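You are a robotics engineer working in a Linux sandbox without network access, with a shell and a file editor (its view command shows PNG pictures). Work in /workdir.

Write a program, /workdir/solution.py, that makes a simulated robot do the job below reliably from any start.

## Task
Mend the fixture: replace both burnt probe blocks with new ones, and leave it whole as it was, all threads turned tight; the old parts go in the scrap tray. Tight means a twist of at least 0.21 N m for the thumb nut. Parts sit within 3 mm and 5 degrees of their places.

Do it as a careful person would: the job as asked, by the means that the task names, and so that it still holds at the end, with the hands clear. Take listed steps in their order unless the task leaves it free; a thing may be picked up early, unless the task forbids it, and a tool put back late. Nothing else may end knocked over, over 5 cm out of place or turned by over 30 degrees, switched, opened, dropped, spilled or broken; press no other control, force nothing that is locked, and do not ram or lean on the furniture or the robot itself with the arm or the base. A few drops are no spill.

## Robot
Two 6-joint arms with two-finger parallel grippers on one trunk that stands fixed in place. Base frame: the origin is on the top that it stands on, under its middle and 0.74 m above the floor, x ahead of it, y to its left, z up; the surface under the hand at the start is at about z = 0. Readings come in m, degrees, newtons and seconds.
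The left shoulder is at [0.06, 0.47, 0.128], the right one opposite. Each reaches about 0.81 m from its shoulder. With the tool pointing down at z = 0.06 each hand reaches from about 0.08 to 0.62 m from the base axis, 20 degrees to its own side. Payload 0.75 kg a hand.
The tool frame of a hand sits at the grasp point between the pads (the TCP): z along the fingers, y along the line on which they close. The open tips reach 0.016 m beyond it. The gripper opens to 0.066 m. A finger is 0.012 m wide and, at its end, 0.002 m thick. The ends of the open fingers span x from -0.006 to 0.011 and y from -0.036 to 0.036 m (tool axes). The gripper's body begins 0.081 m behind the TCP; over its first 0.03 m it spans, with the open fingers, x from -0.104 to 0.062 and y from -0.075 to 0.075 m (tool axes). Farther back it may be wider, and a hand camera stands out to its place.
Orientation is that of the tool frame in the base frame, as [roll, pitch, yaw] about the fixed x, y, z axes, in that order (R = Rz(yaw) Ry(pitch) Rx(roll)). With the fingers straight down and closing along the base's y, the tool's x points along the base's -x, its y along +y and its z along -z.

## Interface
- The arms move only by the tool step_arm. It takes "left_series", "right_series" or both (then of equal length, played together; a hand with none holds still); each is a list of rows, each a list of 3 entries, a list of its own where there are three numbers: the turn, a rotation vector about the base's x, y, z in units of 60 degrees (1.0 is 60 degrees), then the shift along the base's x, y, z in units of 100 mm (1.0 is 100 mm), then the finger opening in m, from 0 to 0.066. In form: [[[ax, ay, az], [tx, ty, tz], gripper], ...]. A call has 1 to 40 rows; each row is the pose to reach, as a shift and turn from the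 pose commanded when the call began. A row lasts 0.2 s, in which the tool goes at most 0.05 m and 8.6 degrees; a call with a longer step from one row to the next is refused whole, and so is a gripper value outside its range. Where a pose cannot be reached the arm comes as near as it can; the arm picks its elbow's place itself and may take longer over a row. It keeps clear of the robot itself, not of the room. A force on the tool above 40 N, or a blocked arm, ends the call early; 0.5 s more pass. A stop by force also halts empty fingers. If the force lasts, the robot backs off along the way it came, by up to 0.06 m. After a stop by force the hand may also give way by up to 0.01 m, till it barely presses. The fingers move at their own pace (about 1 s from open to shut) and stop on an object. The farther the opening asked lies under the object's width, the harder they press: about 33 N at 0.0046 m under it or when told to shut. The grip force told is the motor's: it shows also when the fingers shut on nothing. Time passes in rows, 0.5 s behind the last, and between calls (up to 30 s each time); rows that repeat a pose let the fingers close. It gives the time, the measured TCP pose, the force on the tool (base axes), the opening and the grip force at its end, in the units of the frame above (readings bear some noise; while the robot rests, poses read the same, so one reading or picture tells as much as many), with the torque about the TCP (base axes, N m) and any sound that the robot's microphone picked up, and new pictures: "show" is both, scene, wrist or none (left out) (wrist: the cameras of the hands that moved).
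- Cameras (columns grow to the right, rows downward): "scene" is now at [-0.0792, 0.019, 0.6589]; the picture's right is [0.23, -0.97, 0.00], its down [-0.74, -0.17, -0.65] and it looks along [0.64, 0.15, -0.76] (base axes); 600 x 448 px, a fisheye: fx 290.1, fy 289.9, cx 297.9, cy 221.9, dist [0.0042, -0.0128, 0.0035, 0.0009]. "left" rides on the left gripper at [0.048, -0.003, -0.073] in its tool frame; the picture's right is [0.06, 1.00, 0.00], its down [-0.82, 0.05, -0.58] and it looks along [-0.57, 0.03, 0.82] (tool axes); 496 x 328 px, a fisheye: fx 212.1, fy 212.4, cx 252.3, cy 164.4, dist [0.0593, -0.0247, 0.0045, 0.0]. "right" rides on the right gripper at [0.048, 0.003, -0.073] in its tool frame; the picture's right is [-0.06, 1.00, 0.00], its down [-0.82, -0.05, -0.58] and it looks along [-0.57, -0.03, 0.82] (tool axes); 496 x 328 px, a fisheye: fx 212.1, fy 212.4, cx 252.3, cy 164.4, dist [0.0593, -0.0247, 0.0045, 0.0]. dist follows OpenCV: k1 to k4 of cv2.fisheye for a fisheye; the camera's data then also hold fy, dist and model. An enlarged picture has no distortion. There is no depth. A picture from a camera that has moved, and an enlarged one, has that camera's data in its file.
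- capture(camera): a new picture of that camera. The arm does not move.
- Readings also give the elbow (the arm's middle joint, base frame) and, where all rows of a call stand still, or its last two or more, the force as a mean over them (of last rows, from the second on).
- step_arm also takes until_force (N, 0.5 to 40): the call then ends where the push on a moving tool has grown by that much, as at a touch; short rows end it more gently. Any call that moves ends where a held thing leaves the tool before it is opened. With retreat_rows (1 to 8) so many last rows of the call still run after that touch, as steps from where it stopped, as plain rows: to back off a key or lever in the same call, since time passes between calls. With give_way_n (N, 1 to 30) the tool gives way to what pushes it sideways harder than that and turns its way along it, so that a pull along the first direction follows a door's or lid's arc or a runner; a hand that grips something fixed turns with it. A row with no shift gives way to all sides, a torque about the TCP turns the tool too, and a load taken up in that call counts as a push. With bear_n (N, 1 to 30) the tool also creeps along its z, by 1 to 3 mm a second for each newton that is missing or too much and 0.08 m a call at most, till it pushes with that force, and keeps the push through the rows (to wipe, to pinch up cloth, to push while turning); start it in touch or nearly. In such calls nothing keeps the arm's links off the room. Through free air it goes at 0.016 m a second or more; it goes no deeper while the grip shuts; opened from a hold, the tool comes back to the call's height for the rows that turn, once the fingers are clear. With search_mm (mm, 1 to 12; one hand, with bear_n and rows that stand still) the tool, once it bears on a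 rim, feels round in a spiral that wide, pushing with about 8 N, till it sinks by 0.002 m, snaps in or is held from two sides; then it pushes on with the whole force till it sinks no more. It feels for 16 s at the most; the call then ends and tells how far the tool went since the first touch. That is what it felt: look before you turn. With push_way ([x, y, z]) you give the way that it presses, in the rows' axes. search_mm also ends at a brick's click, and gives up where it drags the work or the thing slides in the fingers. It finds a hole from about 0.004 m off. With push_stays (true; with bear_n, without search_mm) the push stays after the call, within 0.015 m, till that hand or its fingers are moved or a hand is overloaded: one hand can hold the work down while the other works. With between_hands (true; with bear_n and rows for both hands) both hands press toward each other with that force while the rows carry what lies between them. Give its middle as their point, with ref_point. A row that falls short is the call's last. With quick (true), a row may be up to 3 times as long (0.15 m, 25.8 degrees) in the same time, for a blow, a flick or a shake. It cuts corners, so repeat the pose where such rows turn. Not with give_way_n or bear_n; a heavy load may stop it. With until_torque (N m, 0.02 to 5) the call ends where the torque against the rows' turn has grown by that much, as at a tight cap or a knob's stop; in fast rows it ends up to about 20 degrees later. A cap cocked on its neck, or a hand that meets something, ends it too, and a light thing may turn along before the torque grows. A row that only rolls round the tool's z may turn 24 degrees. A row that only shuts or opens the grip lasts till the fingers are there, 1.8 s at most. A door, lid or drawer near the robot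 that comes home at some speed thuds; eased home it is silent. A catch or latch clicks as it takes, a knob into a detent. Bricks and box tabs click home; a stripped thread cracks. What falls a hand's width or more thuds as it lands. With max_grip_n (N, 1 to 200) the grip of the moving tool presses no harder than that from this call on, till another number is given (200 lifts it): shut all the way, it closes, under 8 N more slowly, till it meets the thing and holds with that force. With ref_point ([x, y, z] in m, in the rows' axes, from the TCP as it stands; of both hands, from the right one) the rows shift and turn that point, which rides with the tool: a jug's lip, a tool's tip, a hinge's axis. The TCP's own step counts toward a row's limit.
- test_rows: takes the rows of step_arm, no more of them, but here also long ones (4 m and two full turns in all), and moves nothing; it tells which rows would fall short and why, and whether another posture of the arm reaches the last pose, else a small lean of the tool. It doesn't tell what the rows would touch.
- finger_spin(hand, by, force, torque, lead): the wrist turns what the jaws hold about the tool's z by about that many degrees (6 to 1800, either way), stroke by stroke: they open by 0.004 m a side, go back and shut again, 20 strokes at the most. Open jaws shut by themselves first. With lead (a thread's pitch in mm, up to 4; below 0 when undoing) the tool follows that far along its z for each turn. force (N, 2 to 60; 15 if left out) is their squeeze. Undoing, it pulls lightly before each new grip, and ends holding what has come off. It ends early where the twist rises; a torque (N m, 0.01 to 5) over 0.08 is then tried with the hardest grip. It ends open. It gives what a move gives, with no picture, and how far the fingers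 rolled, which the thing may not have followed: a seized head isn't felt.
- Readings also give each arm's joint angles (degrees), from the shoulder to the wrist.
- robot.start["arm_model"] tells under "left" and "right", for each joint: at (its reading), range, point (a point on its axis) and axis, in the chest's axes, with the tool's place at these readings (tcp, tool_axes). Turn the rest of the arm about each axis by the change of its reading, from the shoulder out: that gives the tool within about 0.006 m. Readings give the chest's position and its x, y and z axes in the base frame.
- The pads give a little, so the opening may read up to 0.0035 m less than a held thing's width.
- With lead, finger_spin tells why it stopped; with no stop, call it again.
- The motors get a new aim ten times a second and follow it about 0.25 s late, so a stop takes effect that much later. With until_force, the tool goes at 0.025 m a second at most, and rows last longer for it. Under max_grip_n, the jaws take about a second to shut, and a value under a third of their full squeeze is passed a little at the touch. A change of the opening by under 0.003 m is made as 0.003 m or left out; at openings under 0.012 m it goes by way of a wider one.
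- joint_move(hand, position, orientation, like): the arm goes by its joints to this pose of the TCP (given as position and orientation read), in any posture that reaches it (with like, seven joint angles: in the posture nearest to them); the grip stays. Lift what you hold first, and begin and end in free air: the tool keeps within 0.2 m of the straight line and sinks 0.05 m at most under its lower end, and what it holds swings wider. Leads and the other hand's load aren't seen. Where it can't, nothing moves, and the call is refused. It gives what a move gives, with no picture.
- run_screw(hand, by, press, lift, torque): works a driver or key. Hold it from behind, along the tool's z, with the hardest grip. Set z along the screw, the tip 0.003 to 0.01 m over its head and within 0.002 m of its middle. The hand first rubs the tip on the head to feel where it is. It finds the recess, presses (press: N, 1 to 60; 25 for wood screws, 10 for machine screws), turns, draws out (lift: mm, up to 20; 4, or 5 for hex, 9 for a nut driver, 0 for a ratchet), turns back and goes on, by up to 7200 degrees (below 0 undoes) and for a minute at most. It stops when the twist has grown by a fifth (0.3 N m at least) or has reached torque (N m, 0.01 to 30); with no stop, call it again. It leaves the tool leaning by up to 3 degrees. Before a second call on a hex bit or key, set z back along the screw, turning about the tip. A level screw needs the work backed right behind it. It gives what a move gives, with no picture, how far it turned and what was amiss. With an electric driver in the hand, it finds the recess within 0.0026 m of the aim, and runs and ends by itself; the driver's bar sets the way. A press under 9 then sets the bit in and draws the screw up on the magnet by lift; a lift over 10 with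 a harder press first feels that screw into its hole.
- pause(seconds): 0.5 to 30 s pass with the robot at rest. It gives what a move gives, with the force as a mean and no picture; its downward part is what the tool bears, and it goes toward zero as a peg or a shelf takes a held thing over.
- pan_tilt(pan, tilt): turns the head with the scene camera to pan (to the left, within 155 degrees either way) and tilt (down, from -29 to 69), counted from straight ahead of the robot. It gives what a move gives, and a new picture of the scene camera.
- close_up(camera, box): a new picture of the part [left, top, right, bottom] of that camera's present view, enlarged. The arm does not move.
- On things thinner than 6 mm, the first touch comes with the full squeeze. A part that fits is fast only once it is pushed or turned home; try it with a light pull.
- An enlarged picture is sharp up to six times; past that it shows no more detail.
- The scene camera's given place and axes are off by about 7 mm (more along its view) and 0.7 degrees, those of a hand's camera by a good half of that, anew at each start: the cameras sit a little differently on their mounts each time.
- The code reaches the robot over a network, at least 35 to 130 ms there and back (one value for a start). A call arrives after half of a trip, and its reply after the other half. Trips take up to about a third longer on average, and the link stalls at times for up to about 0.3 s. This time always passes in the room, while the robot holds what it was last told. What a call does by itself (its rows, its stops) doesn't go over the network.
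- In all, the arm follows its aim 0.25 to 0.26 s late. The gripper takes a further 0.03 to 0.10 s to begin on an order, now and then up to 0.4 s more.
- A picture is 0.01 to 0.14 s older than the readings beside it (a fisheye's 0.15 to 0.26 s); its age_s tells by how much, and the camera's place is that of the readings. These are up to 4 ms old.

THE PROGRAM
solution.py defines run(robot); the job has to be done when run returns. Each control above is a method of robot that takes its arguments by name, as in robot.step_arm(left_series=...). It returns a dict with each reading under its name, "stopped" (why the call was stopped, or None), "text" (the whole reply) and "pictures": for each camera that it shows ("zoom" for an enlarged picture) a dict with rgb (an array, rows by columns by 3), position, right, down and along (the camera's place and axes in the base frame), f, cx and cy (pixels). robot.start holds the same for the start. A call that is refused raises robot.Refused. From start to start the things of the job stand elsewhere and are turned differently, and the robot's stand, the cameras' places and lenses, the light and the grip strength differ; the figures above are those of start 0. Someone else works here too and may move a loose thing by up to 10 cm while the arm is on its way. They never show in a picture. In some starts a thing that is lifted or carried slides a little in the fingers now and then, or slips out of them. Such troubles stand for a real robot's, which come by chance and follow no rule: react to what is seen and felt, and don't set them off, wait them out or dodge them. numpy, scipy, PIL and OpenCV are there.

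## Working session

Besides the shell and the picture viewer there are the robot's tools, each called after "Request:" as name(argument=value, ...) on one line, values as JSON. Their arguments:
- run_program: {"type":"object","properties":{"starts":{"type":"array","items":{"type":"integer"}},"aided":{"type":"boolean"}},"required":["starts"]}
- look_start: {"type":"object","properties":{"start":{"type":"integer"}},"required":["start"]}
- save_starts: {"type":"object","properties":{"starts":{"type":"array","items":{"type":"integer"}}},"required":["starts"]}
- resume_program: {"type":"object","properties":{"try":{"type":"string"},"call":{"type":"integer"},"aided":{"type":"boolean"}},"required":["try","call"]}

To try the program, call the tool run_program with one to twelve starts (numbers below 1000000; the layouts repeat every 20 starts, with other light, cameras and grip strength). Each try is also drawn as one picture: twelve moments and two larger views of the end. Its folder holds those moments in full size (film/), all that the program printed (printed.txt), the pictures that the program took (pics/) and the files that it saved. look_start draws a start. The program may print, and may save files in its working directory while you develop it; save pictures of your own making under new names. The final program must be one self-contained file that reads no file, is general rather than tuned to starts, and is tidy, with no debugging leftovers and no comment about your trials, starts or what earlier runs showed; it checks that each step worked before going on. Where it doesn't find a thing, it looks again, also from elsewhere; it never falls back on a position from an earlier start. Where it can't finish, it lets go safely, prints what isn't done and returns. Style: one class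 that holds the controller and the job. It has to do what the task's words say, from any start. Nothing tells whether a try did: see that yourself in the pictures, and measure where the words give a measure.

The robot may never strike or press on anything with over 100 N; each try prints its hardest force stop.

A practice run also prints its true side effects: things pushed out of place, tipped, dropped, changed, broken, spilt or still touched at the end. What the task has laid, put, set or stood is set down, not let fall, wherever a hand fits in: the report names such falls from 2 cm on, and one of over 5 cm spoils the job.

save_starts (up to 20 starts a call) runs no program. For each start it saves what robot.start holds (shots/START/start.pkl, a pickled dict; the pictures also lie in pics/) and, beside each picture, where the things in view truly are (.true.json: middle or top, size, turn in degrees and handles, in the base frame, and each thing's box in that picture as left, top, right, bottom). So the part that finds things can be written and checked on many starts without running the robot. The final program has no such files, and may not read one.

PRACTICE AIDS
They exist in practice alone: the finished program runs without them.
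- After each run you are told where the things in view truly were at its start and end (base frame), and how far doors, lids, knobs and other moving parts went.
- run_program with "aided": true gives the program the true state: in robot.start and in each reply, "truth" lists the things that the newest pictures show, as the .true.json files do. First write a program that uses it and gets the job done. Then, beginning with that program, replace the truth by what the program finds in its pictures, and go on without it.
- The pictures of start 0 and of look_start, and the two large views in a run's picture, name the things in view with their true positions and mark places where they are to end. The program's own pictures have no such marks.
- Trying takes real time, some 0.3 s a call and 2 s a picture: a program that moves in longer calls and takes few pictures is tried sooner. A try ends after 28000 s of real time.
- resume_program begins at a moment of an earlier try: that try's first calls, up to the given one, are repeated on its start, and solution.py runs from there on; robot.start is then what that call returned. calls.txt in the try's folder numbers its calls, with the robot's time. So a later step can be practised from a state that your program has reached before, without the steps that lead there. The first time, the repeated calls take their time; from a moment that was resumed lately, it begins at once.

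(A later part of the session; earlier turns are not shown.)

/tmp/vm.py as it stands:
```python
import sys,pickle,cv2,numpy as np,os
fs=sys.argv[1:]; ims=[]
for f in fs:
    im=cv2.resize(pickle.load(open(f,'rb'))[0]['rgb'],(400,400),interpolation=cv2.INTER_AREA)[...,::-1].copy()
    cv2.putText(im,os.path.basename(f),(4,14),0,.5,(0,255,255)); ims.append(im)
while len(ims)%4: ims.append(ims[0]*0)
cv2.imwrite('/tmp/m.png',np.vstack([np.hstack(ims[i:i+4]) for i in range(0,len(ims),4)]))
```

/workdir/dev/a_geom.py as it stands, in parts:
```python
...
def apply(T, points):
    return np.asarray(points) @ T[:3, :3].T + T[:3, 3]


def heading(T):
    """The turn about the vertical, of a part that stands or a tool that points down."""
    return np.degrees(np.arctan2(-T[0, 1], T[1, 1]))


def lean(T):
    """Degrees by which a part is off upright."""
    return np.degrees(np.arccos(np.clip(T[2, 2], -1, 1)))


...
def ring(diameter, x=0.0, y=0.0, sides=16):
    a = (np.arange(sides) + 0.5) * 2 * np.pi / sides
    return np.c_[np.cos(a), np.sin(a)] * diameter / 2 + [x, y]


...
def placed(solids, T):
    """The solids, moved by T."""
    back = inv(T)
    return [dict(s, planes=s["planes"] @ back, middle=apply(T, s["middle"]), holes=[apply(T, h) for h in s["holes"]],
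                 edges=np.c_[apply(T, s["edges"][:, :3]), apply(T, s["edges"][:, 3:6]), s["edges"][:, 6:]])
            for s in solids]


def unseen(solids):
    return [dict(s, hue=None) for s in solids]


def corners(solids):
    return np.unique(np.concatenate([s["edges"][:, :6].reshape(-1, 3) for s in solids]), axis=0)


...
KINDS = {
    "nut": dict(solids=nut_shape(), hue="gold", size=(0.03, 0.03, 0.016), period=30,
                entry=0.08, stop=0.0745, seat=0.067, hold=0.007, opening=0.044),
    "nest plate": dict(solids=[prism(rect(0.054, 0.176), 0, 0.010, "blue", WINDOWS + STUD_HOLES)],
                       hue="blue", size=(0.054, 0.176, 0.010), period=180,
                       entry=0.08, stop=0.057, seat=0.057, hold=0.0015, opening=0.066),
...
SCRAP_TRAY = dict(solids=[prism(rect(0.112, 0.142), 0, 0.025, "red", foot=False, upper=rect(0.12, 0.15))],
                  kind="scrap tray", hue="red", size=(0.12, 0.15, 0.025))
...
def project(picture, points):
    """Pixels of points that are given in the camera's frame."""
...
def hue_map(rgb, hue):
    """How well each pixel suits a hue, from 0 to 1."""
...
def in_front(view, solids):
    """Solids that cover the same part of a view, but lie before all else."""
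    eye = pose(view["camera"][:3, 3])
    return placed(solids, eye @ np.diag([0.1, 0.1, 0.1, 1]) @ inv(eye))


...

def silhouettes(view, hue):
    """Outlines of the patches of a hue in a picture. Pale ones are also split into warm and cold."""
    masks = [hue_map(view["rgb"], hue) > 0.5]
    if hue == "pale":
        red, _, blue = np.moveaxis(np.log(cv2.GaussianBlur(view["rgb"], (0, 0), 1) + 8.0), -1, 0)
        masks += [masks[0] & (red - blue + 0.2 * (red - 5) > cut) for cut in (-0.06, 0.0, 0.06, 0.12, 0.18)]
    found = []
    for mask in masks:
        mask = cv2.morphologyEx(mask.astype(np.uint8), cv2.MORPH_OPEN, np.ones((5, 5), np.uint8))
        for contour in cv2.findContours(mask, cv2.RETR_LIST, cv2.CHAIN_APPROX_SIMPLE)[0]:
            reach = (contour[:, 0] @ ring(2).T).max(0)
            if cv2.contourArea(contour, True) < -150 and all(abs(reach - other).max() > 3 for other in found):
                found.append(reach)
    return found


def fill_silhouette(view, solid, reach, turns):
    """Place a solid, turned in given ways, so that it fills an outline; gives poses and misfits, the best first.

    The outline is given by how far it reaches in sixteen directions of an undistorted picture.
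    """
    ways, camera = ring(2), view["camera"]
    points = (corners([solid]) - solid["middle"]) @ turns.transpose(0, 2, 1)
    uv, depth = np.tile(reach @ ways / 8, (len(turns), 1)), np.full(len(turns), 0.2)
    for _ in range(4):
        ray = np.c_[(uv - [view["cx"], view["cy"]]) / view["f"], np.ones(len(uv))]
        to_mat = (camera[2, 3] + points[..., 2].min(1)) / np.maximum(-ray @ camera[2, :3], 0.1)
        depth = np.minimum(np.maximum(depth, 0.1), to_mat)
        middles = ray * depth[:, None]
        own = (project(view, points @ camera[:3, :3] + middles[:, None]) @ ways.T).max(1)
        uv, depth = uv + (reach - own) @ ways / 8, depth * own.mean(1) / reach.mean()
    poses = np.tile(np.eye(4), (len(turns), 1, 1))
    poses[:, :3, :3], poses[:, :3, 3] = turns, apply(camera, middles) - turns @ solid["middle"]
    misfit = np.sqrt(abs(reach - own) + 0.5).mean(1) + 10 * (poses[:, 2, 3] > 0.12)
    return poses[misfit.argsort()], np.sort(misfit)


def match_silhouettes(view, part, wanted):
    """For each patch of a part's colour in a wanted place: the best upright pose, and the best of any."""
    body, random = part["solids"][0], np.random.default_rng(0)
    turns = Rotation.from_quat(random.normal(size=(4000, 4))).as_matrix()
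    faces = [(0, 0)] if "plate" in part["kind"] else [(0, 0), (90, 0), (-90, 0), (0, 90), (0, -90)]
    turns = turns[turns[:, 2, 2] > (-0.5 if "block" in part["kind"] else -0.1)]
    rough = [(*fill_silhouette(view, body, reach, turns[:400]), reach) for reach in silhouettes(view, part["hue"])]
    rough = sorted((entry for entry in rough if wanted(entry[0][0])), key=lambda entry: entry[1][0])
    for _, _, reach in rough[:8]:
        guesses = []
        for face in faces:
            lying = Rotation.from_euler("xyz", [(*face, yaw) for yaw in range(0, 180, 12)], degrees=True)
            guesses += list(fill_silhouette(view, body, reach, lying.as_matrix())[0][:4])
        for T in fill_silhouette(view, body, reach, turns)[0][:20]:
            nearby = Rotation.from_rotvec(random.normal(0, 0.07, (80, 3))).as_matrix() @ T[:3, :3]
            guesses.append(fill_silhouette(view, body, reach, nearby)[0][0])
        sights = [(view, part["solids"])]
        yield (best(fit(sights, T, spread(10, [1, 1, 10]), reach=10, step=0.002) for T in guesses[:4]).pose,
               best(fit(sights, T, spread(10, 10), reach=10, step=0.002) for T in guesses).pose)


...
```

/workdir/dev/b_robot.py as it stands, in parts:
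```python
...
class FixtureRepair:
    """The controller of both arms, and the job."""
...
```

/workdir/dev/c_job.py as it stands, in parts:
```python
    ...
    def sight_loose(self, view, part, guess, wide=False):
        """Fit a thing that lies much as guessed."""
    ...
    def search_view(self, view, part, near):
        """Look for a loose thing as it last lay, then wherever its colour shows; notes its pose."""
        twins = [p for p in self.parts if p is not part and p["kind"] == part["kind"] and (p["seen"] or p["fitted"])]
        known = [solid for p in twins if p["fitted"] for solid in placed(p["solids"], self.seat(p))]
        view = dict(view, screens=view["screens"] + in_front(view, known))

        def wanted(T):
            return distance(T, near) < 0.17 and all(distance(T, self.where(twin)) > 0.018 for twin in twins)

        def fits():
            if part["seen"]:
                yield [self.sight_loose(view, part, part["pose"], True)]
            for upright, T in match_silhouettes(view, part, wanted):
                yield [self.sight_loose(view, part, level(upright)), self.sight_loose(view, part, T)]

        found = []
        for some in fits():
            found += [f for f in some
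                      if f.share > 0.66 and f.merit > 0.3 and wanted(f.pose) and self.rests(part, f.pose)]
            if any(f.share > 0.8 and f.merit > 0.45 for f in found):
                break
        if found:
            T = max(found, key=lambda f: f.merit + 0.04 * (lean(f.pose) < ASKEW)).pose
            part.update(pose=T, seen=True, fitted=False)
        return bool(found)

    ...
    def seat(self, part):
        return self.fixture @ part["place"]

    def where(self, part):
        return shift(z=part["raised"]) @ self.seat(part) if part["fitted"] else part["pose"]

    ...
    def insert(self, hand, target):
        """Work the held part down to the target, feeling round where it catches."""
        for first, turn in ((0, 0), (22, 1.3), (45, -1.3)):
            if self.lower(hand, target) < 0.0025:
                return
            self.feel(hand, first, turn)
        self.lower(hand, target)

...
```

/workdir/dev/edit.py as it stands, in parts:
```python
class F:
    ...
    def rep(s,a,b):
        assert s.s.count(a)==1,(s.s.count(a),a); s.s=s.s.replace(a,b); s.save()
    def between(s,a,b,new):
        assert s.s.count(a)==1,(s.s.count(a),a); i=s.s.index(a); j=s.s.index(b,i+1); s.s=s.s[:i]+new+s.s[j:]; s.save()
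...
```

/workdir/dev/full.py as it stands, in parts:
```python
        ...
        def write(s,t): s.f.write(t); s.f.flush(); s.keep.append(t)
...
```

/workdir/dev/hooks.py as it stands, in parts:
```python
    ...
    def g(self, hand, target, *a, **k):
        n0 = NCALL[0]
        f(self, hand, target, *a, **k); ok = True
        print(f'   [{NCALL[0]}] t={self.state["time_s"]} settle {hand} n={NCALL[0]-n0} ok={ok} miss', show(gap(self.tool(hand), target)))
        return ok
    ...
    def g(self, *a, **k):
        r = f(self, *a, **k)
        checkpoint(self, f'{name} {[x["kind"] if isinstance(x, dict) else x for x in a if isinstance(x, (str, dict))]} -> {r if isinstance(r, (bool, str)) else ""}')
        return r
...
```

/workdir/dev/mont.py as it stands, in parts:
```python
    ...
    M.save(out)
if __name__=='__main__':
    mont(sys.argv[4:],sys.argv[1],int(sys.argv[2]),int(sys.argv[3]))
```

```bash
cd /workdir; cat dev/b_robot.py
```

```text
# ----------------------------------------------------------------------------------------- the job

JOINTS = [0, 1, 3, 4, 5, 6]       # those of the seven readings that move
SIDE = {"left": 1, "right": -1}
OTHER = {"left": "right", "right": "left"}
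WIDE = [98, 0, 398, 300]          # the part of a hand camera's view that holds the work
TRAVEL = 0.13                     # height of the TCP between places
STRETCH = 0.602                   # the most from shoulder to wrist
REACH = 0.565                     # of an upright tool at TRAVEL, from the arm's foot
ASKEW = 4                         # degrees of lean from which a part doesn't count as standing
SWINGS = np.linspace(-50, 34, 11)                 # degrees by which the tool can be swung just over the mat
GAZES = ((0, 58), (20, 50), (-20, 50), (0, 40))   # pan and tilt of the head
LOW, HIGH = -168, 162             # the wrist's angles at the ends of a stroke
LEAD = PITCH * (HIGH - LOW) / 360
TWIST = 0.38                      # N m at the wrist for a tight nut, with room for friction and noise


class Trouble(Exception):
    """A step didn't work out."""


class FixtureRepair:
    """The controller of both arms, and the job."""

    def __init__(self, robot):
        self.robot = robot
        self.state = robot.start
        self.lens = dict(robot.start["pictures"])
        self.random = np.random.default_rng(0)
        self.hands = {}
        for hand in SIDE:
            model = robot.start["arm_model"][hand]
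            chest = np.array(robot.start["chest position"])
            axes = np.array(model["axis"])[JOINTS]
            limits = np.radians(model["range"])[JOINTS]
            limits[2], limits[4, 0] = (0.35, 2.65), 0.3  # elbow and wrist are kept from straightening or folding
            u, _, v = np.linalg.svd(np.array(model["tool_axes"]).T)
            self.hands[hand] = dict(
                axes=axes / norm(axes, axis=1)[:, None], points=np.array(model["point"])[JOINTS] + chest,
                zero=np.radians(model["at"])[JOINTS], limits=limits, home=pose(model["tcp"] + chest, u @ v),
                mount=inv(self.reading(hand)) @ camera_pose(self.lens[hand]),
                errors=np.zeros(9), sightings=[], local=np.eye(4), rest=self.reading(hand), doubt=np.inf,
                sag=np.zeros(3), opening=0.066, part=None, grasp=None)
        self.head = np.eye(4)
        self.fixture = self.mat = self.headroom = None
        self.scrap_tray, self.block_tray = (dict(tray, pose=None, seen=True) for tray in (SCRAP_TRAY, BLOCK_TRAY))
        self.parts = []
        self.snags = []  # spots on which a part couldn't be set down
        self.to_do = ["take the nuts and plates off", "put the burnt blocks in the scrap tray",
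                      "fit the new blocks", "put the plates back", "screw the nuts down tight"]

    # -- readings and kinematics

    def call(self, control, **arguments):
        try:
            reply = getattr(self.robot, control)(**arguments)
        except self.robot.Refused as refusal:
            raise Trouble(str(refusal)) from None
        if "left_position" in reply:
            self.state = reply
        return reply

    def reading(self, hand):
        axes = Rotation.from_euler("xyz", self.state[hand + "_orientation"], degrees=True).as_matrix()
        return pose(self.state[hand + "_position"], axes)

    def joints(self, hand):
        return np.radians(self.state[hand + "_joint angles"])[JOINTS]

    def wrist(self, hand):
        """The last joint's angle, counted about the tool's z."""
        arm = self.hands[hand]
        return np.degrees(self.joints(hand)[5]) * np.sign(arm["axes"][5] @ arm["home"][:3, 2])

    def width(self, hand):
        return self.state[hand + "_grip_width"]

    def chain(self, hand, q):
        """The tool's pose and its Jacobian at these joint angles."""
        arm = self.hands[hand]
        T, axes, points = np.eye(4), [], []
        for axis, point, angle in zip(arm["axes"], arm["points"], q - arm["zero"]):
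            axes.append(T[:3, :3] @ axis)
            points.append(apply(T, point))
            turn = cv2.Rodrigues(axis * angle)[0]
            T = T @ pose(point - turn @ point, turn)
        T = T @ arm["home"]
        return T, np.c_[np.cross(axes, T[:3, 3] - points), axes].T

    def corrected(self, hand, q, reading, errors):
        """Where the tool truly is, given six joint offsets and three of the arm's foot."""
        return pose(errors[6:]) @ self.chain(hand, q + errors[:6])[0] @ inv(self.chain(hand, q)[0]) @ reading

    def tool(self, hand):
        arm = self.hands[hand]
        return arm["local"] @ self.corrected(hand, self.joints(hand), self.reading(hand), arm["errors"])

    def solve(self, hand, target):
        """The joint readings that bring the tool to the target, and how far it stays short."""
        arm = self.hands[hand]
        goal = pose(-arm["errors"][6:]) @ inv(arm["local"]) @ target
        x, y = goal[:2, 3] - arm["points"][0, :2]
        azimuth = np.degrees(np.arctan2(y, x))
        roll = wrap(heading(goal) - azimuth) * SIDE[hand]
        q = np.radians([-SIDE[hand] * azimuth, 10, 90, 0, 80, roll])
        for _ in range(30):
            T, J = self.chain(hand, q + arm["errors"][:6])
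            miss = gap(goal, T)
            if norm(miss) < 1e-5:
                break
            q = q + np.clip(np.linalg.solve(J.T @ J + 1e-5 * np.eye(6), J.T @ miss), -0.3, 0.3)
            q = np.clip(q, *arm["limits"].T)
        return q, norm(miss)

    def reaches(self, hand, G):
        """Whether the tool can take a pose, and the one from which it comes down to it."""
        return all(self.solve(hand, P)[1] < 0.001 for P in (G, at_height(G @ shift(z=-0.035), TRAVEL)))

    def radius(self, hand, T):
        return norm(T[:2, 3] - self.hands[hand]["points"][0, :2])

    def nearer(self, T):
        return min(SIDE, key=lambda hand: self.radius(hand, T) + 0.002 * SIDE[hand])

    # -- motion

    def series(self, hand, steps):
        """Shifts and turns as the rows that the robot takes."""
        opening = self.hands[hand]["opening"]
        return {hand + "_series": [[(v[3:] / np.radians(60)).tolist(), (v[:3] * 10).tolist(), opening] for v in steps]}

    def play(self, hand, steps, slack=0.0, **options):
        """Run rows of shifts and turns; those that would overstretch the arm are drawn in.

        rest follows where the tool would be without friction; doubt tells how unsure that has become.
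        """
        arm, steps = self.hands[hand], np.array(steps, float)
        for v in steps:
            x, y, z = apply(moved(arm["rest"], v), (0, 0, -HAND)) - arm["points"][1]
            v[:2] -= np.array([x, y]) * max(1 - np.sqrt(STRETCH ** 2 - z ** 2) / np.hypot(x, y), 0)
        reply = self.call("step_arm", **self.series(hand, steps), **options)
        arm["rest"] = moved(arm["rest"], steps[-1])
        short = "out of reach" in reply["text"] and norm(gap(self.reading(hand), arm["rest"])[:3]) >= slack
        arm["doubt"] += (norm(steps[-1, :3]) / 0.04) ** 2 + (norm(steps[-1, 3:]) / 0.2) ** 2
        if reply["stopped"] or short:
            arm["rest"] = shift(z=-0.02 * self.radius(hand, self.reading(hand))) @ self.reading(hand)
            arm["doubt"] = np.inf
        if arm["part"] and not self.holds(hand, arm["part"]):
            raise Trouble(f"the {arm['part']['kind']} left the fingers")
        if short or (reply["stopped"] and "until_torque" not in options):
            raise Trouble(reply["stopped"] or "a pose is out of reach")
        return reply

    def way_to(self, hand, target):
        """The shift and turn that the command needs for the tool to reach the target."""
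        q, _ = self.solve(hand, target)
        goal = self.chain(hand, q)[0] @ inv(self.chain(hand, self.joints(hand))[0]) @ self.reading(hand)
        return gap(goal, self.hands[hand]["rest"])

    def clears_body(self, hand, G):
        """Whether the robot's own body lets the tool come down to a pose."""
        steps = [self.way_to(hand, P) for P in (at_height(G @ shift(z=-0.035), TRAVEL), G)]
        return "fall short" not in self.call("test_rows", **self.series(hand, steps))["text"]

    def glide(self, hand, target, pace):
        """Go straight to the target; friction leaves the tool some millimetres off."""
        way = self.way_to(hand, target)
        n = int(np.ceil(max(norm(way[:3]) / pace, np.degrees(norm(way[3:])) / 7, 1)))
        share = np.cumsum(np.r_[0.4, np.ones(n - 1), 0.6])
        share = share / share[-1]
        for first in range(0, len(share), 40):
            done = share[first - 1] if first else 0
            self.play(hand, np.outer(share[first:first + 40] - done, way), slack=0.02)

    def detour(self, hand, start, end):
        """How far the middle of a way has to be put aside, to keep it clear of tall things."""
        if self.headroom is None:
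            return np.zeros(2)
        offsets = grid(span(0.2, 0.02), span(0.2, 0.02))
        vias, k = (start + end) / 2 + offsets, np.linspace(0, 1, 12)[:, None, None]
        cost = 0.15 * norm(offsets, axis=1) + (norm(vias - self.hands[hand]["points"][0, :2], axis=1) > REACH)
        for point in (start, end):
            nearness = np.maximum(0.13 - on_map(self.headroom, vias + k * (point - vias)), 0) / 0.02
            cost += norm(point - vias, axis=1) * (1 + (nearness ** 2).mean(0))
        return offsets[cost.argmin()]

    def move(self, hand, target, pace=0.03):
        """Go to the target, in two legs where something is in the way or the wrist turns far."""
        now = self.tool(hand)
        change = np.degrees(self.solve(hand, target)[0] - self.joints(hand))
        turn = SIDE[hand] * (change[5] - change[0])
        aside = self.detour(hand, now[:2, 3], target[:2, 3]) if distance(now, target) > 0.05 else np.zeros(2)
        if abs(turn) + abs(pitch(now)) + abs(pitch(target)) > 150 or aside.any():
            halfway = shift(*aside) @ pose((now[:3, 3] + target[:3, 3]) / 2)
            self.glide(hand, halfway @ spin(heading(now) + turn / 2) @ DOWN, pace)
        self.glide(hand, target, pace)

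    def dither(self, hand, path, sizes):
        """Follow a path while all joints swing to and fro, which frees them of their friction."""
        load = np.interp(self.radius(hand, self.reading(hand)), [0.3, 0.55], [0, 1])
        degrees = [0.25, 0.55 + 0.45 * load, -0.7 - 0.25 * load, -0.4, 0.5, 0.3]
        wave = self.chain(hand, self.joints(hand))[1] @ np.radians(degrees)
        self.play(hand, path + np.outer(sizes * (-1) ** np.arange(len(sizes)), wave))

    def shake(self, hand, way, pace=0.004, fade=15):
        """A short, exact move."""
        n = int(np.clip(np.ceil(max(norm(way[:3]) / pace, np.degrees(norm(way[3:])) / 3)), 1, 24))
        sizes = np.r_[np.full(n, 2.0), np.linspace(2.2, 0.3, fade), 0]
        self.dither(hand, np.outer(np.minimum(np.arange(1, len(sizes) + 1) / n, 1), way), sizes)

    def settle(self, hand, target, across=0.001, height=0.002, pace=0.004):
        """Bring the tool to a nearby target, to within the given bounds or till it touches something."""
        arm = self.hands[hand]
        for slack in (1, 1, 1.2, 1.5, 2, 3):
            self.shake(hand, self.way_to(hand, target), pace)
            if self.state[hand + "_wrist_force"][2] > 6:
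                if norm(gap(target, self.tool(hand))[:3]) > 0.005:
                    raise Trouble("something is in the hand's way")
                return self.lift(hand, self.lag(hand) / 2, 1)
            arm["doubt"] = max(1 / (1 + 1 / arm["doubt"]), 0.4)
            arm["rest"] = moved(arm["rest"], arm["doubt"] * gap(self.reading(hand), arm["rest"]))
            miss = gap(target, self.tool(hand)) / slack
            if norm(miss[:2]) < across and abs(miss[2]) < height and norm(miss[3:]) < np.radians(0.6):
                return
        if norm(miss[:3]) > 0.002:
            raise Trouble("the hand doesn't get to its aim")

    def roll(self, hand, angle, opening=None, rise=0.0, pace=22, **options):
        """Set the fingers, then turn the last joint to an angle, and no other joint with it."""
        arm = self.hands[hand]
        degrees = angle - self.wrist(hand)
        n = int(np.ceil(abs(degrees) / pace + 1e-6))
        share = np.arange(1 if opening is None else 0, n + 1) / n
        arm["opening"] = arm["opening"] if opening is None else opening
        axis = arm["rest"][:3, 2] + arm["sag"]
        rest = shift(z=rise) @ arm["rest"] @ spin(degrees)
        reply = self.play(hand, np.outer(share, np.r_[0, 0, rise, axis / norm(axis) * np.radians(degrees)]), **options)
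        if not reply["stopped"]:
            arm["rest"] = rest
        return reply

    def learn_sag(self, hand, angle):
        """Roll in free air; the tool's wobble tells how far it hangs off its commanded axis."""
        arm = self.hands[hand]
        before, degrees = self.reading(hand), angle - self.wrist(hand)
        arm["sag"] = np.zeros(3)
        self.roll(hand, angle)
        wobble = complex(*(self.reading(hand)[:3, 2] - before[:3, 2])[:2])
        off = wobble / (np.exp(-1j * np.radians(degrees)) - 1)
        arm["sag"] = np.clip([off.real, off.imag, 0], -0.04, 0.04)
        arm["rest"] = self.reading(hand)

    def grip(self, hand, opening, **options):
        self.hands[hand]["opening"] = opening
        for _ in range(3):
            before = self.width(hand)
            self.play(hand, np.zeros((1, 6)), **options)
            if abs(self.width(hand) - opening) < 0.0015 or abs(self.width(hand) - before) < 0.0005:
                break
            if opening == 0 and self.state[hand + "_finger_force"] > 15:
                break

    def lift(self, hand, height, rows):
        self.play(hand, np.outer(np.arange(1, rows + 1) / rows, [0, 0, height, 0, 0, 0]))

    def rise(self, hand, z=TRAVEL):
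        for _ in range(3):
            now = self.tool(hand)
            if now[2, 3] > z - 0.004:
                break
            self.lift(hand, min(z - now[2, 3] + 0.004, 0.2), 6)

    def go(self, hand, target):
        """Travel to a pose in free air, by way of a safe height."""
        self.rise(hand)
        if norm(gap(target, self.tool(hand))[:2]) > 0.02 and target[2, 3] < TRAVEL - 0.005:
            self.move(hand, at_height(target, TRAVEL))
        self.move(hand, target)

    def park(self, hand, turn=0):
        spot = shift(0.32, 0.46 * SIDE[hand], 0.29) @ spin(turn) @ DOWN
        if turn or norm(gap(spot, self.tool(hand))[:3]) > 0.03:
            self.rise(hand, 0.17)
            self.move(hand, spot, 0.04)

    def use(self, hand):
        """Get the other hand out of this one's way."""
        self.park(OTHER[hand])

    # -- seeing

    def from_hand(self, hand, picture):
        """A picture of the hand's camera with that camera's true pose, and the things that block its view."""
        arm, tool = self.hands[hand], self.tool(hand)
        screens = placed(gripper(self.width(hand)), tool)
        held = placed(arm["part"]["solids"], tool @ arm["grasp"]) if arm["part"] else []
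        return dict(picture, camera=tool @ arm["mount"], screens=screens + held, fingers=screens)

    def hand_view(self, hand):
        return self.from_hand(hand, self.call("close_up", camera=hand, box=WIDE)["pictures"]["zoom"])

    def scene_view(self, gaze):
        if norm(np.subtract(self.state["head pan, tilt"], gaze)) > 2:
            self.call("pan_tilt", pan=gaze[0], tilt=gaze[1])
        picture = self.lens["scene"] = self.call("capture", camera="scene")["pictures"]["scene"]
        return dict(picture, camera=self.head @ camera_pose(picture), screens=[])

    def scene_detail(self, point, radius):
        """An enlarged part of the scene camera's view, round a point."""
        lens = self.lens["scene"]
        local = apply(inv(self.head @ camera_pose(lens)), point)
        half = np.clip(lens["f"] * radius / norm(local), 40, 150)
        middle = np.clip(project(lens, local), half, np.array(lens["rgb"].shape[1::-1]) - half)
        box = [int(v) for v in np.r_[middle - half, middle + half]]
        picture = self.call("close_up", camera="scene", box=box)["pictures"]["zoom"]
        return dict(picture, camera=self.head @ camera_pose(picture), screens=[])

    def calibrate_camera(self, hand):
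        """Find where the hand's camera sits, from the outlines of the fingers at two openings."""
        arm, steps = self.hands[hand], span(0.013, 0.001)
        candidates = twists(grid(steps, steps, steps, [0], [0], [0]))
        for turn in (0, -60, -110, 40):  # each has another background
            self.park(hand, turn * SIDE[hand])
            sights = []
            for opening, box in ((0.03, [168, 70, 338, 240]), (0.066, [138, 40, 368, 270])):
                self.grip(hand, opening)
                picture = self.call("close_up", camera=hand, box=box)["pictures"]["zoom"]
                sights.append((dict(picture, camera=arm["mount"], screens=[]), finger_tips(self.width(hand))))
            scores = sum(outline_scores(view, tips, np.eye(4), candidates) for view, tips in sights)
            found = fit(sights, np.eye(4), spread(6, 0.25), candidates[scores.argmax()], 10, 0.001)
            if found.share > 0.7:
                arm["mount"] = inv(found.pose) @ arm["mount"]
                return
        raise Trouble("the fingers can't be made out")

    def stack(self, but=None):
        """The parts that are on the fixture, in its frame."""
        return [solid for part in self.parts if part["fitted"] and part is not but
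                for solid in placed(part["solids"], shift(z=part["raised"]) @ part["place"])]

    def sight_fixture(self, hand, view):
        """Measure the true pose of the hand against the fixture; improve the arm's model and the view by it."""
        arm, tool = self.hands[hand], self.tool(hand)
        solids = BASE + self.stack()
        fits = [fit([(view, solids)], self.fixture, spread(2, 0.6))] if len(arm["sightings"]) > 1 else []
        if not fits or fits[0].share < 0.75:
            turns = twists(np.radians(grid([0], [0], [0], span(16, 2), span(16, 2), span(9, 3))))
            candidates = view["camera"] @ turns @ inv(view["camera"]) @ self.fixture
            guess = candidates[outline_scores(view, solids, self.fixture, candidates, 4).argmax()]
            fits.append(fit([(view, solids)], self.fixture, spread(15, 6), guess, 24))
        T, share, _, information = best(fits)
        base = fit([(view, BASE + unseen(self.stack()))], T, spread(1, 0.3), reach=3)  # the parts have some play
        if share < (0.45 if base.share > 0.9 else 0.6):
            return False
        true = self.fixture @ inv(base.pose) @ tool
        covariance = inv(information + np.diag(spread(20, 8) ** -2.0)) + np.diag(spread(0.3, 0.12) ** 2)
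        arm["sightings"].append((self.joints(hand), self.reading(hand), true, np.linalg.cholesky(inv(covariance)).T))
        self.refit_arm(hand)
        arm["local"] = true @ inv(self.corrected(hand, self.joints(hand), self.reading(hand), arm["errors"]))
        view.update(self.from_hand(hand, view))
        return True

    def refit_arm(self, hand):
        arm = self.hands[hand]
        sigma = np.r_[np.radians([2, 1, 1, 6, 2.5, 4]), 0.006, 0.006, 0.003]
        sightings = arm["sightings"][:3] + arm["sightings"][3:][-7:]

        def misses(errors):
            out = [errors / sigma]
            for q, reading, true, weight in sightings:
                miss = true @ inv(self.corrected(hand, q, reading, errors))
                out.append(weight @ untwist(inv(self.fixture) @ miss @ self.fixture))
            return np.concatenate(out)

        arm["errors"] = least_squares(misses, arm["errors"], x_scale=sigma, loss="soft_l1", max_nfev=8).x

    def find_fixture(self):
        """Find the fixture with the scene camera, and correct that camera's pose by it."""
        solids = BASE + self.stack()
        nearby = twists(grid(span(0.02, 0.004), span(0.02, 0.004), [0], [0], [0], np.radians(span(6, 3))))
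        for gaze in GAZES:
            view = self.scene_view(gaze)
            guesses = []
            for T in patches(view, "blue", 0.067, (0.035, 0.11), (0.1, 0.24)):
                scores = outline_scores(view, solids, T, T @ nearby, 1.0)
                guesses.append((scores.max(), T @ nearby[scores.argmax()]))
            for _, guess in sorted(guesses, key=lambda g: -g[0])[:2]:
                view = self.scene_detail(apply(guess, (0, 0, 0.04)), 0.14)
                T, share = fit([(view, solids)], guess, spread([20, 20, 8], [0.7, 0.7, 10]), reach=24)[:2]
                if share > 0.65:
                    ray = T[:3, 3] - view["camera"][:3, 3]
                    self.fixture = at_height(pose(-0.3 * ray * T[2, 3] / ray[2]) @ level(T), 0)
                    self.head = self.fixture @ inv(T)
                    return
        raise Trouble("the fixture isn't in sight")

    def calibrate_arm(self, hand):
        """Look at the fixture from three poses, or more where it can't be made out."""
        side = SIDE[hand]
        self.use(hand)
        for x, y, z, turn in ((0, 0.11, 0.19, -90), (0, 0.14, 0.14, -65), (0, 0.07, 0.135, -90),
                              (0.02, 0.15, 0.2, -100), (0, 0.1, 0.16, -80)):
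            self.move(hand, self.fixture @ shift(x, side * y, z) @ spin(side * turn) @ DOWN)
            self.sight_fixture(hand, self.hand_view(hand))
            if len(self.hands[hand]["sightings"]) > 2:
                return
        raise Trouble("the fixture can't be made out from the hand")
```

```bash
cd /workdir; python3 /tmp/vm.py runs/062_start132/views/{378,383,390}_burnt.pkl runs/062_start124/views/{416,421,426,431,608}_block.pkl; echo done
```

```text
done
```

View /tmp/m.png

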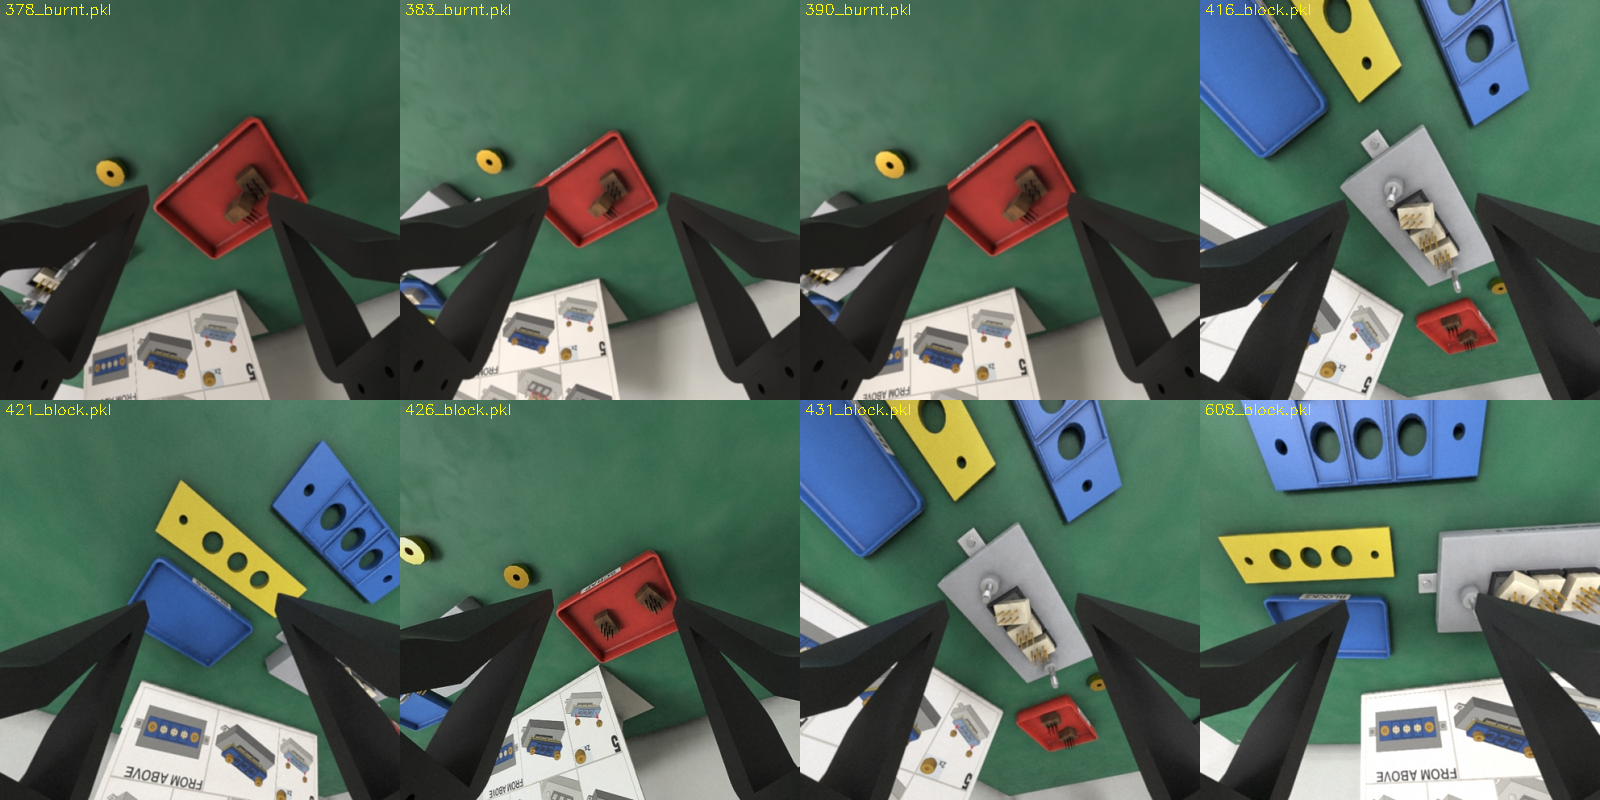

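```bash
cd /workdir; cat /tmp/rg.py; cat /tmp/t8.py 2>/dev/null | head -40; cat dev/build.py; grep -v settle runs/062_start124/log.txt | awk '/DROP.*408/{f=1} f' | head -40 | cut -c1-180
```

```text
# regression over saved fits: python3 /tmp/rg.py variant filter
import pickle,sys,importlib.util,numpy as np
def load(path,name):
    s=importlib.util.spec_from_file_location(name,path); m=importlib.util.module_from_spec(s); s.loader.exec_module(m); return m
OLD=load('/workdir/clean_057.py','old')
def build():
    open('/tmp/new.py','w').write(''.join(open('/workdir/dev/'+f).read() for f in ('a_geom.py','b_robot.py','c_job.py')))
    return load('/tmp/new.py','new')
rows=pickle.load(open('/tmp/idx.pkl','rb'))
def compare(NEW,pick,conv=lambda s:s,step_=1):
    out=[]
    for r in [r for r in rows if pick(r)][::step_]:
        sights,prior,sigma,start,reach,step=pickle.load(open(r[0],'rb'))
        if 'shiny' not in sights[0][1][0]: continue
        a=OLD.fit(sights,prior,sigma,start,reach,step)
        b=NEW.fit([(v,[conv(s) for s in sol]) for v,sol in sights],prior,sigma,start,reach,step)
        d=OLD.untwist(np.linalg.inv(a.pose)@b.pose)
        out.append((r[0][14:],r[2],a.share,b.share,1000*np.linalg.norm(d[:3]),np.degrees(np.linalg.norm(d[3:5])),OLD.lean(a.pose)))
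    return out
def report(out,n=14):
    for who in sorted({o[1] for o in out}):
        o=[x for x in out if x[1]==who]; A=np.array([x[2:] for x in o]); g=A[:,0]>.66
        print(who,len(o),'good',g.sum(),'share old/new p1,p10,p50',np.percentile(A[g,0],[1,10,50]).round(2),np.percentile(A[g,1],[1,10,50]).round(2),'shift mm p50,p99,max',np.percentile(A[g,2],[50,99,100]).round(2),'rose over .66:',((A[:,0]<=.66)&(A[:,1]>.66)).sum(),'fell:',((A[:,0]>.66)&(A[:,1]<=.66)).sum())
    for x in sorted([x for x in out if max(x[2:4])>.55],key=lambda x:-abs(x[3]-x[2]))[:n]: print('  ',x[0],x[1],'%.2f -> %.2f shift %.1f tilt %.1f lean %.0f'%x[2:])
import sys,pickle,glob,time; sys.path.insert(0,'/workdir')
from solution import *
fs=[f for g in sys.argv[2:] for f in sorted(glob.glob(g))]
for f in fs:
    view,part,near,d=pickle.load(open(f,'rb'))
    j=FixtureRepair.__new__(FixtureRepair); j.__dict__.update(d)
    for p in j.parts: p['solids']=KINDS[p['kind']]['solids']
    j.scrap_tray['solids']=SCRAP_TRAY['solids']
    me=j.scrap_tray if 'place' not in part else [p for p in j.parts if p['kind']==part['kind'] and np.allclose(p['place'],part['place'])][-1]
    old=me['pose']
    if sys.argv[1]=='fresh': me['seen']=False
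    t=time.time(); r=j.search_view(view,me,near); t=time.time()-t
    F=j.sight_loose(view,me,me['pose'])
    print(f.split('/')[-3][4:],f.split('/')[-1][:-4],r,(me['pose'][:3,3]*1000).round(),'lean',round(lean(me['pose'])),f'sh {F.share:.2f} m {F.merit:.2f} t {t:.1f}')
import sys
s=''.join(open('/workdir/dev/'+f).read() for f in ('a_geom.py','b_robot.py','c_job.py'))
if len(sys.argv)>1:
    s+=''.join('\n'+open('/workdir/dev/'+f).read() for f in ('hooks.py','drops.py',sys.argv[1]))
open('/workdir/solution.py','w').write(s)
compile(s,'solution.py','exec')
DROP drop block [408] at [  4. -31.  82.]
Trouble: injected.
== [414] t=948.5 free_hands [] -> 
   [416] fit#103 sight_fixture share 0.93 d [ 0.29 -2.62 -0.5   0.04  0.15 -0.65]
   [416] fit#104 sight_fixture share 0.95 d [ 0.01 -0.02  0.04 -0.01  0.05 -0.04]
   [416] fit#105 sight_seated share 0.32 d [ 0.03 -0.06 -0.26  0.11  0.01 -0.23]
   [416] sight_seated block False raised 0.0
   [416] fit#106 sight_loose share 0.47 d [ 0.4  -0.12  0.11  0.06  0.01 -0.92] [310. -47.  66.] lean 0 merit 0.32
   [416] fit#107 sight_loose share 0.56 d [ 0.14  0.6   0.63  0.6   0.43 -0.82] [299. -56.  91.] lean 64 merit 0.54
   [416] fit#108 sight_loose share 0.43 d [-0.    0.02  0.   -0.    0.   -0.12] [361. -94.   1.] lean 0 merit 0.48
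   [416] fit#109 sight_loose share 0.61 d [-0.75  0.32  0.04 -0.03 -0.1   0.25] [ 355. -108.   26.] lean 91 merit 0.50
   [416] fit#110 sight_loose share 0.43 d [-0.11 -0.85  1.04  0.02 -0.06 -2.3 ] [ 452. -144.   81.] lean 0 merit 0.18
   [416] fit#111 sight_loose share 0.80 d [-0.05  0.05  1.42 -1.03  0.74 -0.01] [ 432. -142.   88.] lean 41 merit 0.43
   [416] fit#112 sight_loose share 0.31 d [ 0.6  -0.2  -0.15  0.06 -0.09 -2.9 ] [301. -63. 115.] lean 0 merit 0.37
   [416] fit#113 sight_loose share 0.40 d [ 0.49  0.17  0.36 -1.84 -1.07  0.36] [307. -64. 124.] lean 93 merit 0.49
   [416] fit#114 sight_loose share 0.60 d [ 0.23 -0.68  0.74  0.01 -0.07 -2.89] [ 439. -142.   92.] lean 0 merit 0.23
   [416] fit#115 sight_loose share 0.27 d [ 0.12 -0.54 -0.5   0.11  0.45 -1.36] [ 451. -147.   99.] lean 89 merit 0.25
   [416] fit#116 sight_loose share 0.70 d [ 0.13 -0.95  1.07  0.02 -0.03 -1.21] [ 428. -139.  100.] lean 0 merit 0.25
   [416] fit#117 sight_loose share 0.37 d [-0.07 -0.82 -0.59  0.21 -0.06 -0.12] [ 440. -144.  108.] lean 89 merit 0.29
   [416] fit#118 sight_loose share 0.43 d [ 0.63  1.04  0.11 -0.   -0.02  0.1 ] [ 330. -116.   -1.] lean 0 merit 0.26
   [416] fit#119 sight_loose share 0.64 d [ 0.19  0.78  0.89  0.36  0.4  -0.75] [ 314. -129.   16.] lean 90 merit 0.39
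   [416] fit#120 sight_loose share 0.00 d [ 0. -0.  0.  0.  0.  0.] [331. -66.   0.] lean 0 merit 0.42
   [416] fit#121 sight_loose share 0.38 d [ 0.1   0.07 -1.18 -0.08  0.79 -0.09] [328. -58.  19.] lean 89 merit 0.18
   [416] search_view block False [326.84 -37.46   0.  ] lean 0 heading 180
   [421] fit#122 sight_loose share 0.52 d [-1.05  0.27 -1.08 -0.01 -0.01  3.31] [ 338. -108.   51.] lean 0 merit 0.37
   [421] fit#123 sight_loose share 0.16 d [ 0.64  0.8  -0.6  -0.2   0.28  1.37] [340. -97.  56.] lean 90 merit 0.41
   [421] fit#124 sight_loose share 0.59 d [ 0.63  0.68 -0.49  0.01 -0.04 -1.35] [ 306. -174.  100.] lean 0 merit 0.34
   [421] fit#125 sight_loose share 0.56 d [ 0.32  0.83 -0.39  0.02  0.02 -1.6 ] [ 306. -174.  100.] lean 1 merit 0.33
   [421] fit#126 sight_loose share 0.18 d [-1.02  0.26 -0.   -0.   -0.01  0.09] [ 334. -246.   -0.] lean 0 merit 0.11
   [421] fit#127 sight_loose share 0.47 d [-1.55 -0.7  -2.56 -0.45  2.49 -0.6 ] [ 350. -250.   15.] lean 98 merit 0.26
   [421] fit#128 sight_loose share 0.00 d [ 0.  0.  0.  0.  0. -0.] [ 426. -319.  157.] lean 0 merit 0.00
   [421] fit#129 sight_loose share 0.00 d [ 0.  0.  0.  0.  0. -0.] [ 426. -319.  157.] lean 0 merit 0.00
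   [421] fit#130 sight_loose share 0.27 d [-0.3  -0.73 -0.39  0.01  0.01 -1.37] [ 350. -231.  167.] lean 0 merit 0.29
   [421] fit#131 sight_loose share 0.28 d [ 0.11 -0.16  0.13 -0.5   0.41  0.85] [ 354. -234.  176.] lean 90 merit 0.44
   [421] fit#132 sight_loose share 0.17 d [ 0.5   0.3   0.39  0.07 -0.11 -0.46] [ 346. -233.  169.] lean 0 merit 0.22
   [421] fit#133 sight_loose share 0.27 d [ 0.14 -0.12  0.09 -0.52  0.3   0.79] [ 354. -234.  176.] lean 90 merit 0.44
   [421] fit#134 sight_loose share 0.17 d [ 0.48  0.26  0.44  0.08 -0.09 -0.14] [ 346. -233.  169.] lean 0 merit 0.22
   [421] fit#135 sight_loose share 0.30 d [ 0.07  0.32 -0.09 -0.55 -0.14  3.13] [ 352. -230.  171.] lean 59 merit 0.40
   [421] fit#136 sight_loose share 0.41 d [ 0.73 -0.12 -0.55 -0.01  0.04 -0.95] [ 349. -224.  168.] lean 0 merit 0.36
   [421] fit#137 sight_loose share 0.18 d [-0.22 -0.15  0.08 -0.02 -0.12 -0.31] [ 347. -217.  179.] lean 91 merit 0.36
```

```bash
cd /workdir; nproc; cp -r dev dev_old10; cat > /tmp/t30.py <<'E'
import sys,pickle,glob,time,os
sys.path.insert(0,'/tmp')
import importlib.util, numpy as np
from multiprocessing import Pool
def load(d,name):
    open(f'/tmp/{name}.py','w').write(''.join(open(f'/workdir/{d}/'+f).read() for f in ('a_geom.py','b_robot.py','c_job.py')))
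    s=importlib.util.spec_from_file_location(name,f'/tmp/{name}.py'); m=importlib.util.module_from_spec(s); s.loader.exec_module(m); return m
OLD=load('dev_old10','o10'); NEW=load('dev','n10')
def one(M,f):
    view,part,near,d=pickle.load(open(f,'rb'))
    j=M.FixtureRepair.__new__(M.FixtureRepair); j.__dict__.update(d)
    if 'place' not in part: return None
    for p in j.parts:
        hue=p['solids'][0]['hue']; p['solids']=M.KINDS[p['kind']]['solids'] if hue else M.unseen(M.KINDS[p['kind']]['solids'])
    j.scrap_tray['solids']=M.SCRAP_TRAY['solids']
    me=[p for p in j.parts if p['kind']==part['kind'] and np.allclose(p['place'],part['place'])][-1]
    t=time.time(); r=j.search_view(view,me,near); t=time.time()-t
    if not r: return (False,None,0,0,t)
    F=j.sight_loose(view,me,me['pose'])
    return (True,me['pose'],F.share,F.merit,t)
def txt(r): return ('%s lean %3.0f hd %4.0f sh %.2f m %.2f'%((r[1][:3,3]*1000).round(),NEW.lean(r[1]),NEW.heading(r[1]),r[2],r[3]) if r[0] else '-')+' t%.0f'%r[4]
def both(f):
    try: return f,(one(OLD,f) if '-new' not in sys.argv else (False,None,0,0,0)),one(NEW,f)
    except Exception as e: return f,None,repr(e)
if __name__=='__main__':
    fs=[f for g in sys.argv[1:] if g[0]!='-' for f in sorted(glob.glob(g))]
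    n=same=0
    with Pool(os.cpu_count()) as P:
        for f,a,b in P.imap(both,fs):
            if a is None:
                if b: print(f,b)
                continue
            n+=1
            s=a[0]==b[0] and (not a[0] or np.linalg.norm(a[1][:3,3]-b[1][:3,3])<.002); same+=s
            if not s or '-all' in sys.argv: print(f.split('/')[-3],f.split('/')[-1][:-4],'| old',txt(a),'| new',txt(b),flush=True)
    print(n,'views',same,'same')
E
cd dev; python3 - <<'E'
from edit import F
f=F('a_geom.py')
f.between('def silhouettes(view, hue):','def fill_silhouette','''def silhouettes(view, hue, known):
    """Outlines of the patches of a hue in a picture, leaving out some known solids.

    Pale patches are also split into warm and cold.
    """
    mask = np.uint8(hue_map(view["rgb"], hue) > 0.5)
    for solid in known:
        uv = project(view, apply(inv(view["camera"]), corners([solid])))
        cv2.fillConvexPoly(mask, cv2.convexHull(np.int32(np.clip(uv, -2000, 2000))), 0)
    masks = [mask]
    if hue == "pale":
        red, _, blue = np.moveaxis(np.log(cv2.GaussianBlur(view["rgb"], (0, 0), 1) + 8.0), -1, 0)
        masks += [mask * (red - blue + 0.2 * (red - 5) > cut) for cut in (-0.06, 0.0, 0.06, 0.12, 0.18)]
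    found = []
    for mask in masks:
        mask = cv2.morphologyEx(mask, cv2.MORPH_OPEN, np.ones((5, 5), np.uint8))
        for contour in cv2.findContours(mask, cv2.RETR_LIST, cv2.CHAIN_APPROX_SIMPLE)[0]:
            reach = (contour[:, 0] @ ring(2).T).max(0)
            if cv2.contourArea(contour, True) < -150 and all(abs(reach - other).max() > 3 for other in found):
                found.append(reach)
    return found


''')
f.rep('def match_silhouettes(view, part, wanted):','def match_silhouettes(view, part, known, wanted):')
f.rep('''    rough = [(*fill_silhouette(view, body, reach, turns[:400]), reach) for reach in silhouettes(view, part["hue"])]
''','''    outlines = silhouettes(view, part["hue"], known)
    rough = [(*fill_silhouette(view, body, reach, turns[:400]), reach) for reach in outlines]
''')
f=F('c_job.py')
f.rep('''        known = [solid for p in twins if p["fitted"] for solid in placed(p["solids"], self.seat(p))]
        view = dict(view, screens=view["screens"] + in_front(view, known))
''','''        known = [solid for p in twins for solid in placed(p["solids"], self.where(p))]
        fixed = [solid for p in twins if p["fitted"] for solid in placed(p["solids"], self.seat(p))]
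        view = dict(view, screens=view["screens"] + in_front(view, fixed))
''')
f.rep('match_silhouettes(view, part, wanted)','match_silhouettes(view, part, known, wanted)')
E
cat edit.py; cd ..; export OMP_NUM_THREADS=1 OPENBLAS_NUM_THREADS=1; time python3 /tmp/t30.py -all 'runs/062_start132/views/3[789]*_burnt.pkl' 'runs/062_start132/views/4[0-6]*_burnt.pkl' 'runs/062_start124/views/4[1-8]*_block.pkl'
```

```text
2
class F:
    def __init__(s,p): s.p='/workdir/dev/'+p; s.s=open(s.p).read()
    def rep(s,a,b):
        assert s.s.count(a)==1,(s.s.count(a),a); s.s=s.s.replace(a,b); s.save()
    def between(s,a,b,new):
        assert s.s.count(a)==1,(s.s.count(a),a); i=s.s.index(a); j=s.s.index(b,i+1); s.s=s.s[:i]+new+s.s[j:]; s.save()
    def save(s): open(s.p,'w').write(s.s)
062_start132 378_burnt | old - t2 | new - t2
062_start132 383_burnt | old - t2 | new [373. 226.  16.] lean  77 hd    8 sh 0.73 m 0.31 t2
062_start132 386_burnt | old - t0 | new - t0
062_start132 390_burnt | old - t2 | new - t2
062_start132 397_burnt | old - t2 | new - t2
062_start132 400_burnt | old - t0 | new - t0
062_start132 402_burnt | old - t0 | new - t0
062_start132 404_burnt | old - t0 | new - t0
062_start132 408_burnt | old - t2 | new [371. 227.  17.] lean  76 hd -172 sh 0.70 m 0.32 t2
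062_start132 414_burnt | old - t0 | new - t2
062_start132 417_burnt | old - t0 | new - t0
062_start132 419_burnt | old - t0 | new - t0
062_start132 423_burnt | old - t2 | new [373. 226.  17.] lean  76 hd    7 sh 0.70 m 0.34 t2
062_start132 429_burnt | old - t0 | new - t2
062_start132 434_burnt | old - t2 | new - t2
062_start132 439_burnt | old - t0 | new - t0
062_start132 443_burnt | old - t2 | new [372. 227.  18.] lean  76 hd -172 sh 0.70 m 0.34 t2
062_start132 449_burnt | old - t0 | new - t0
062_start132 453_burnt | old - t2 | new [372. 227.  18.] lean  76 hd -172 sh 0.72 m 0.32 t2
062_start132 458_burnt | old - t0 | new - t2
062_start132 461_burnt | old - t0 | new - t0
062_start132 463_burnt | old - t0 | new - t0
062_start132 465_burnt | old - t0 | new - t0
062_start132 468_burnt | old - t2 | new [371. 228.  21.] lean  76 hd -171 sh 0.72 m 0.31 t2
062_start124 416_block | old - t19 | new - t20
062_start124 421_block | old - t18 | new - t18
062_start124 426_block | old - t13 | new - t13
062_start124 429_block | old - t17 | new [317. -46.  49.] lean  53 hd  141 sh 0.91 m 0.61 t8
062_start124 431_block | old - t21 | new - t20
062_start124 437_block | old - t16 | new - t16
062_start124 442_block | old - t11 | new - t10
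062_start124 447_block | old - t16 | new - t16
062_start124 449_block | old - t20 | new - t20
062_start124 455_block | old - t12 | new - t12
062_start124 459_block | old - t13 | new - t13
062_start124 462_block | old [309. -38.  92.] lean  47 hd -103 sh 0.43 m 0.48 t20 | new [325. -27.  37.] lean  88 hd  163 sh 0.84 m 0.56 t3
062_start124 468_block | old - t19 | new [316. -30.  36.] lean  22 hd  -21 sh 0.99 m 0.72 t5
062_start124 475_block | old - t18 | new - t19
062_start124 480_block | old - t17 | new - t16
062_start124 483_block | old - t11 | new - t10
062_start124 488_block | old - t20 | new - t18
41 views 32 same
real	4m57.472s
user	9m6.037s
sys	0m1.875s
```

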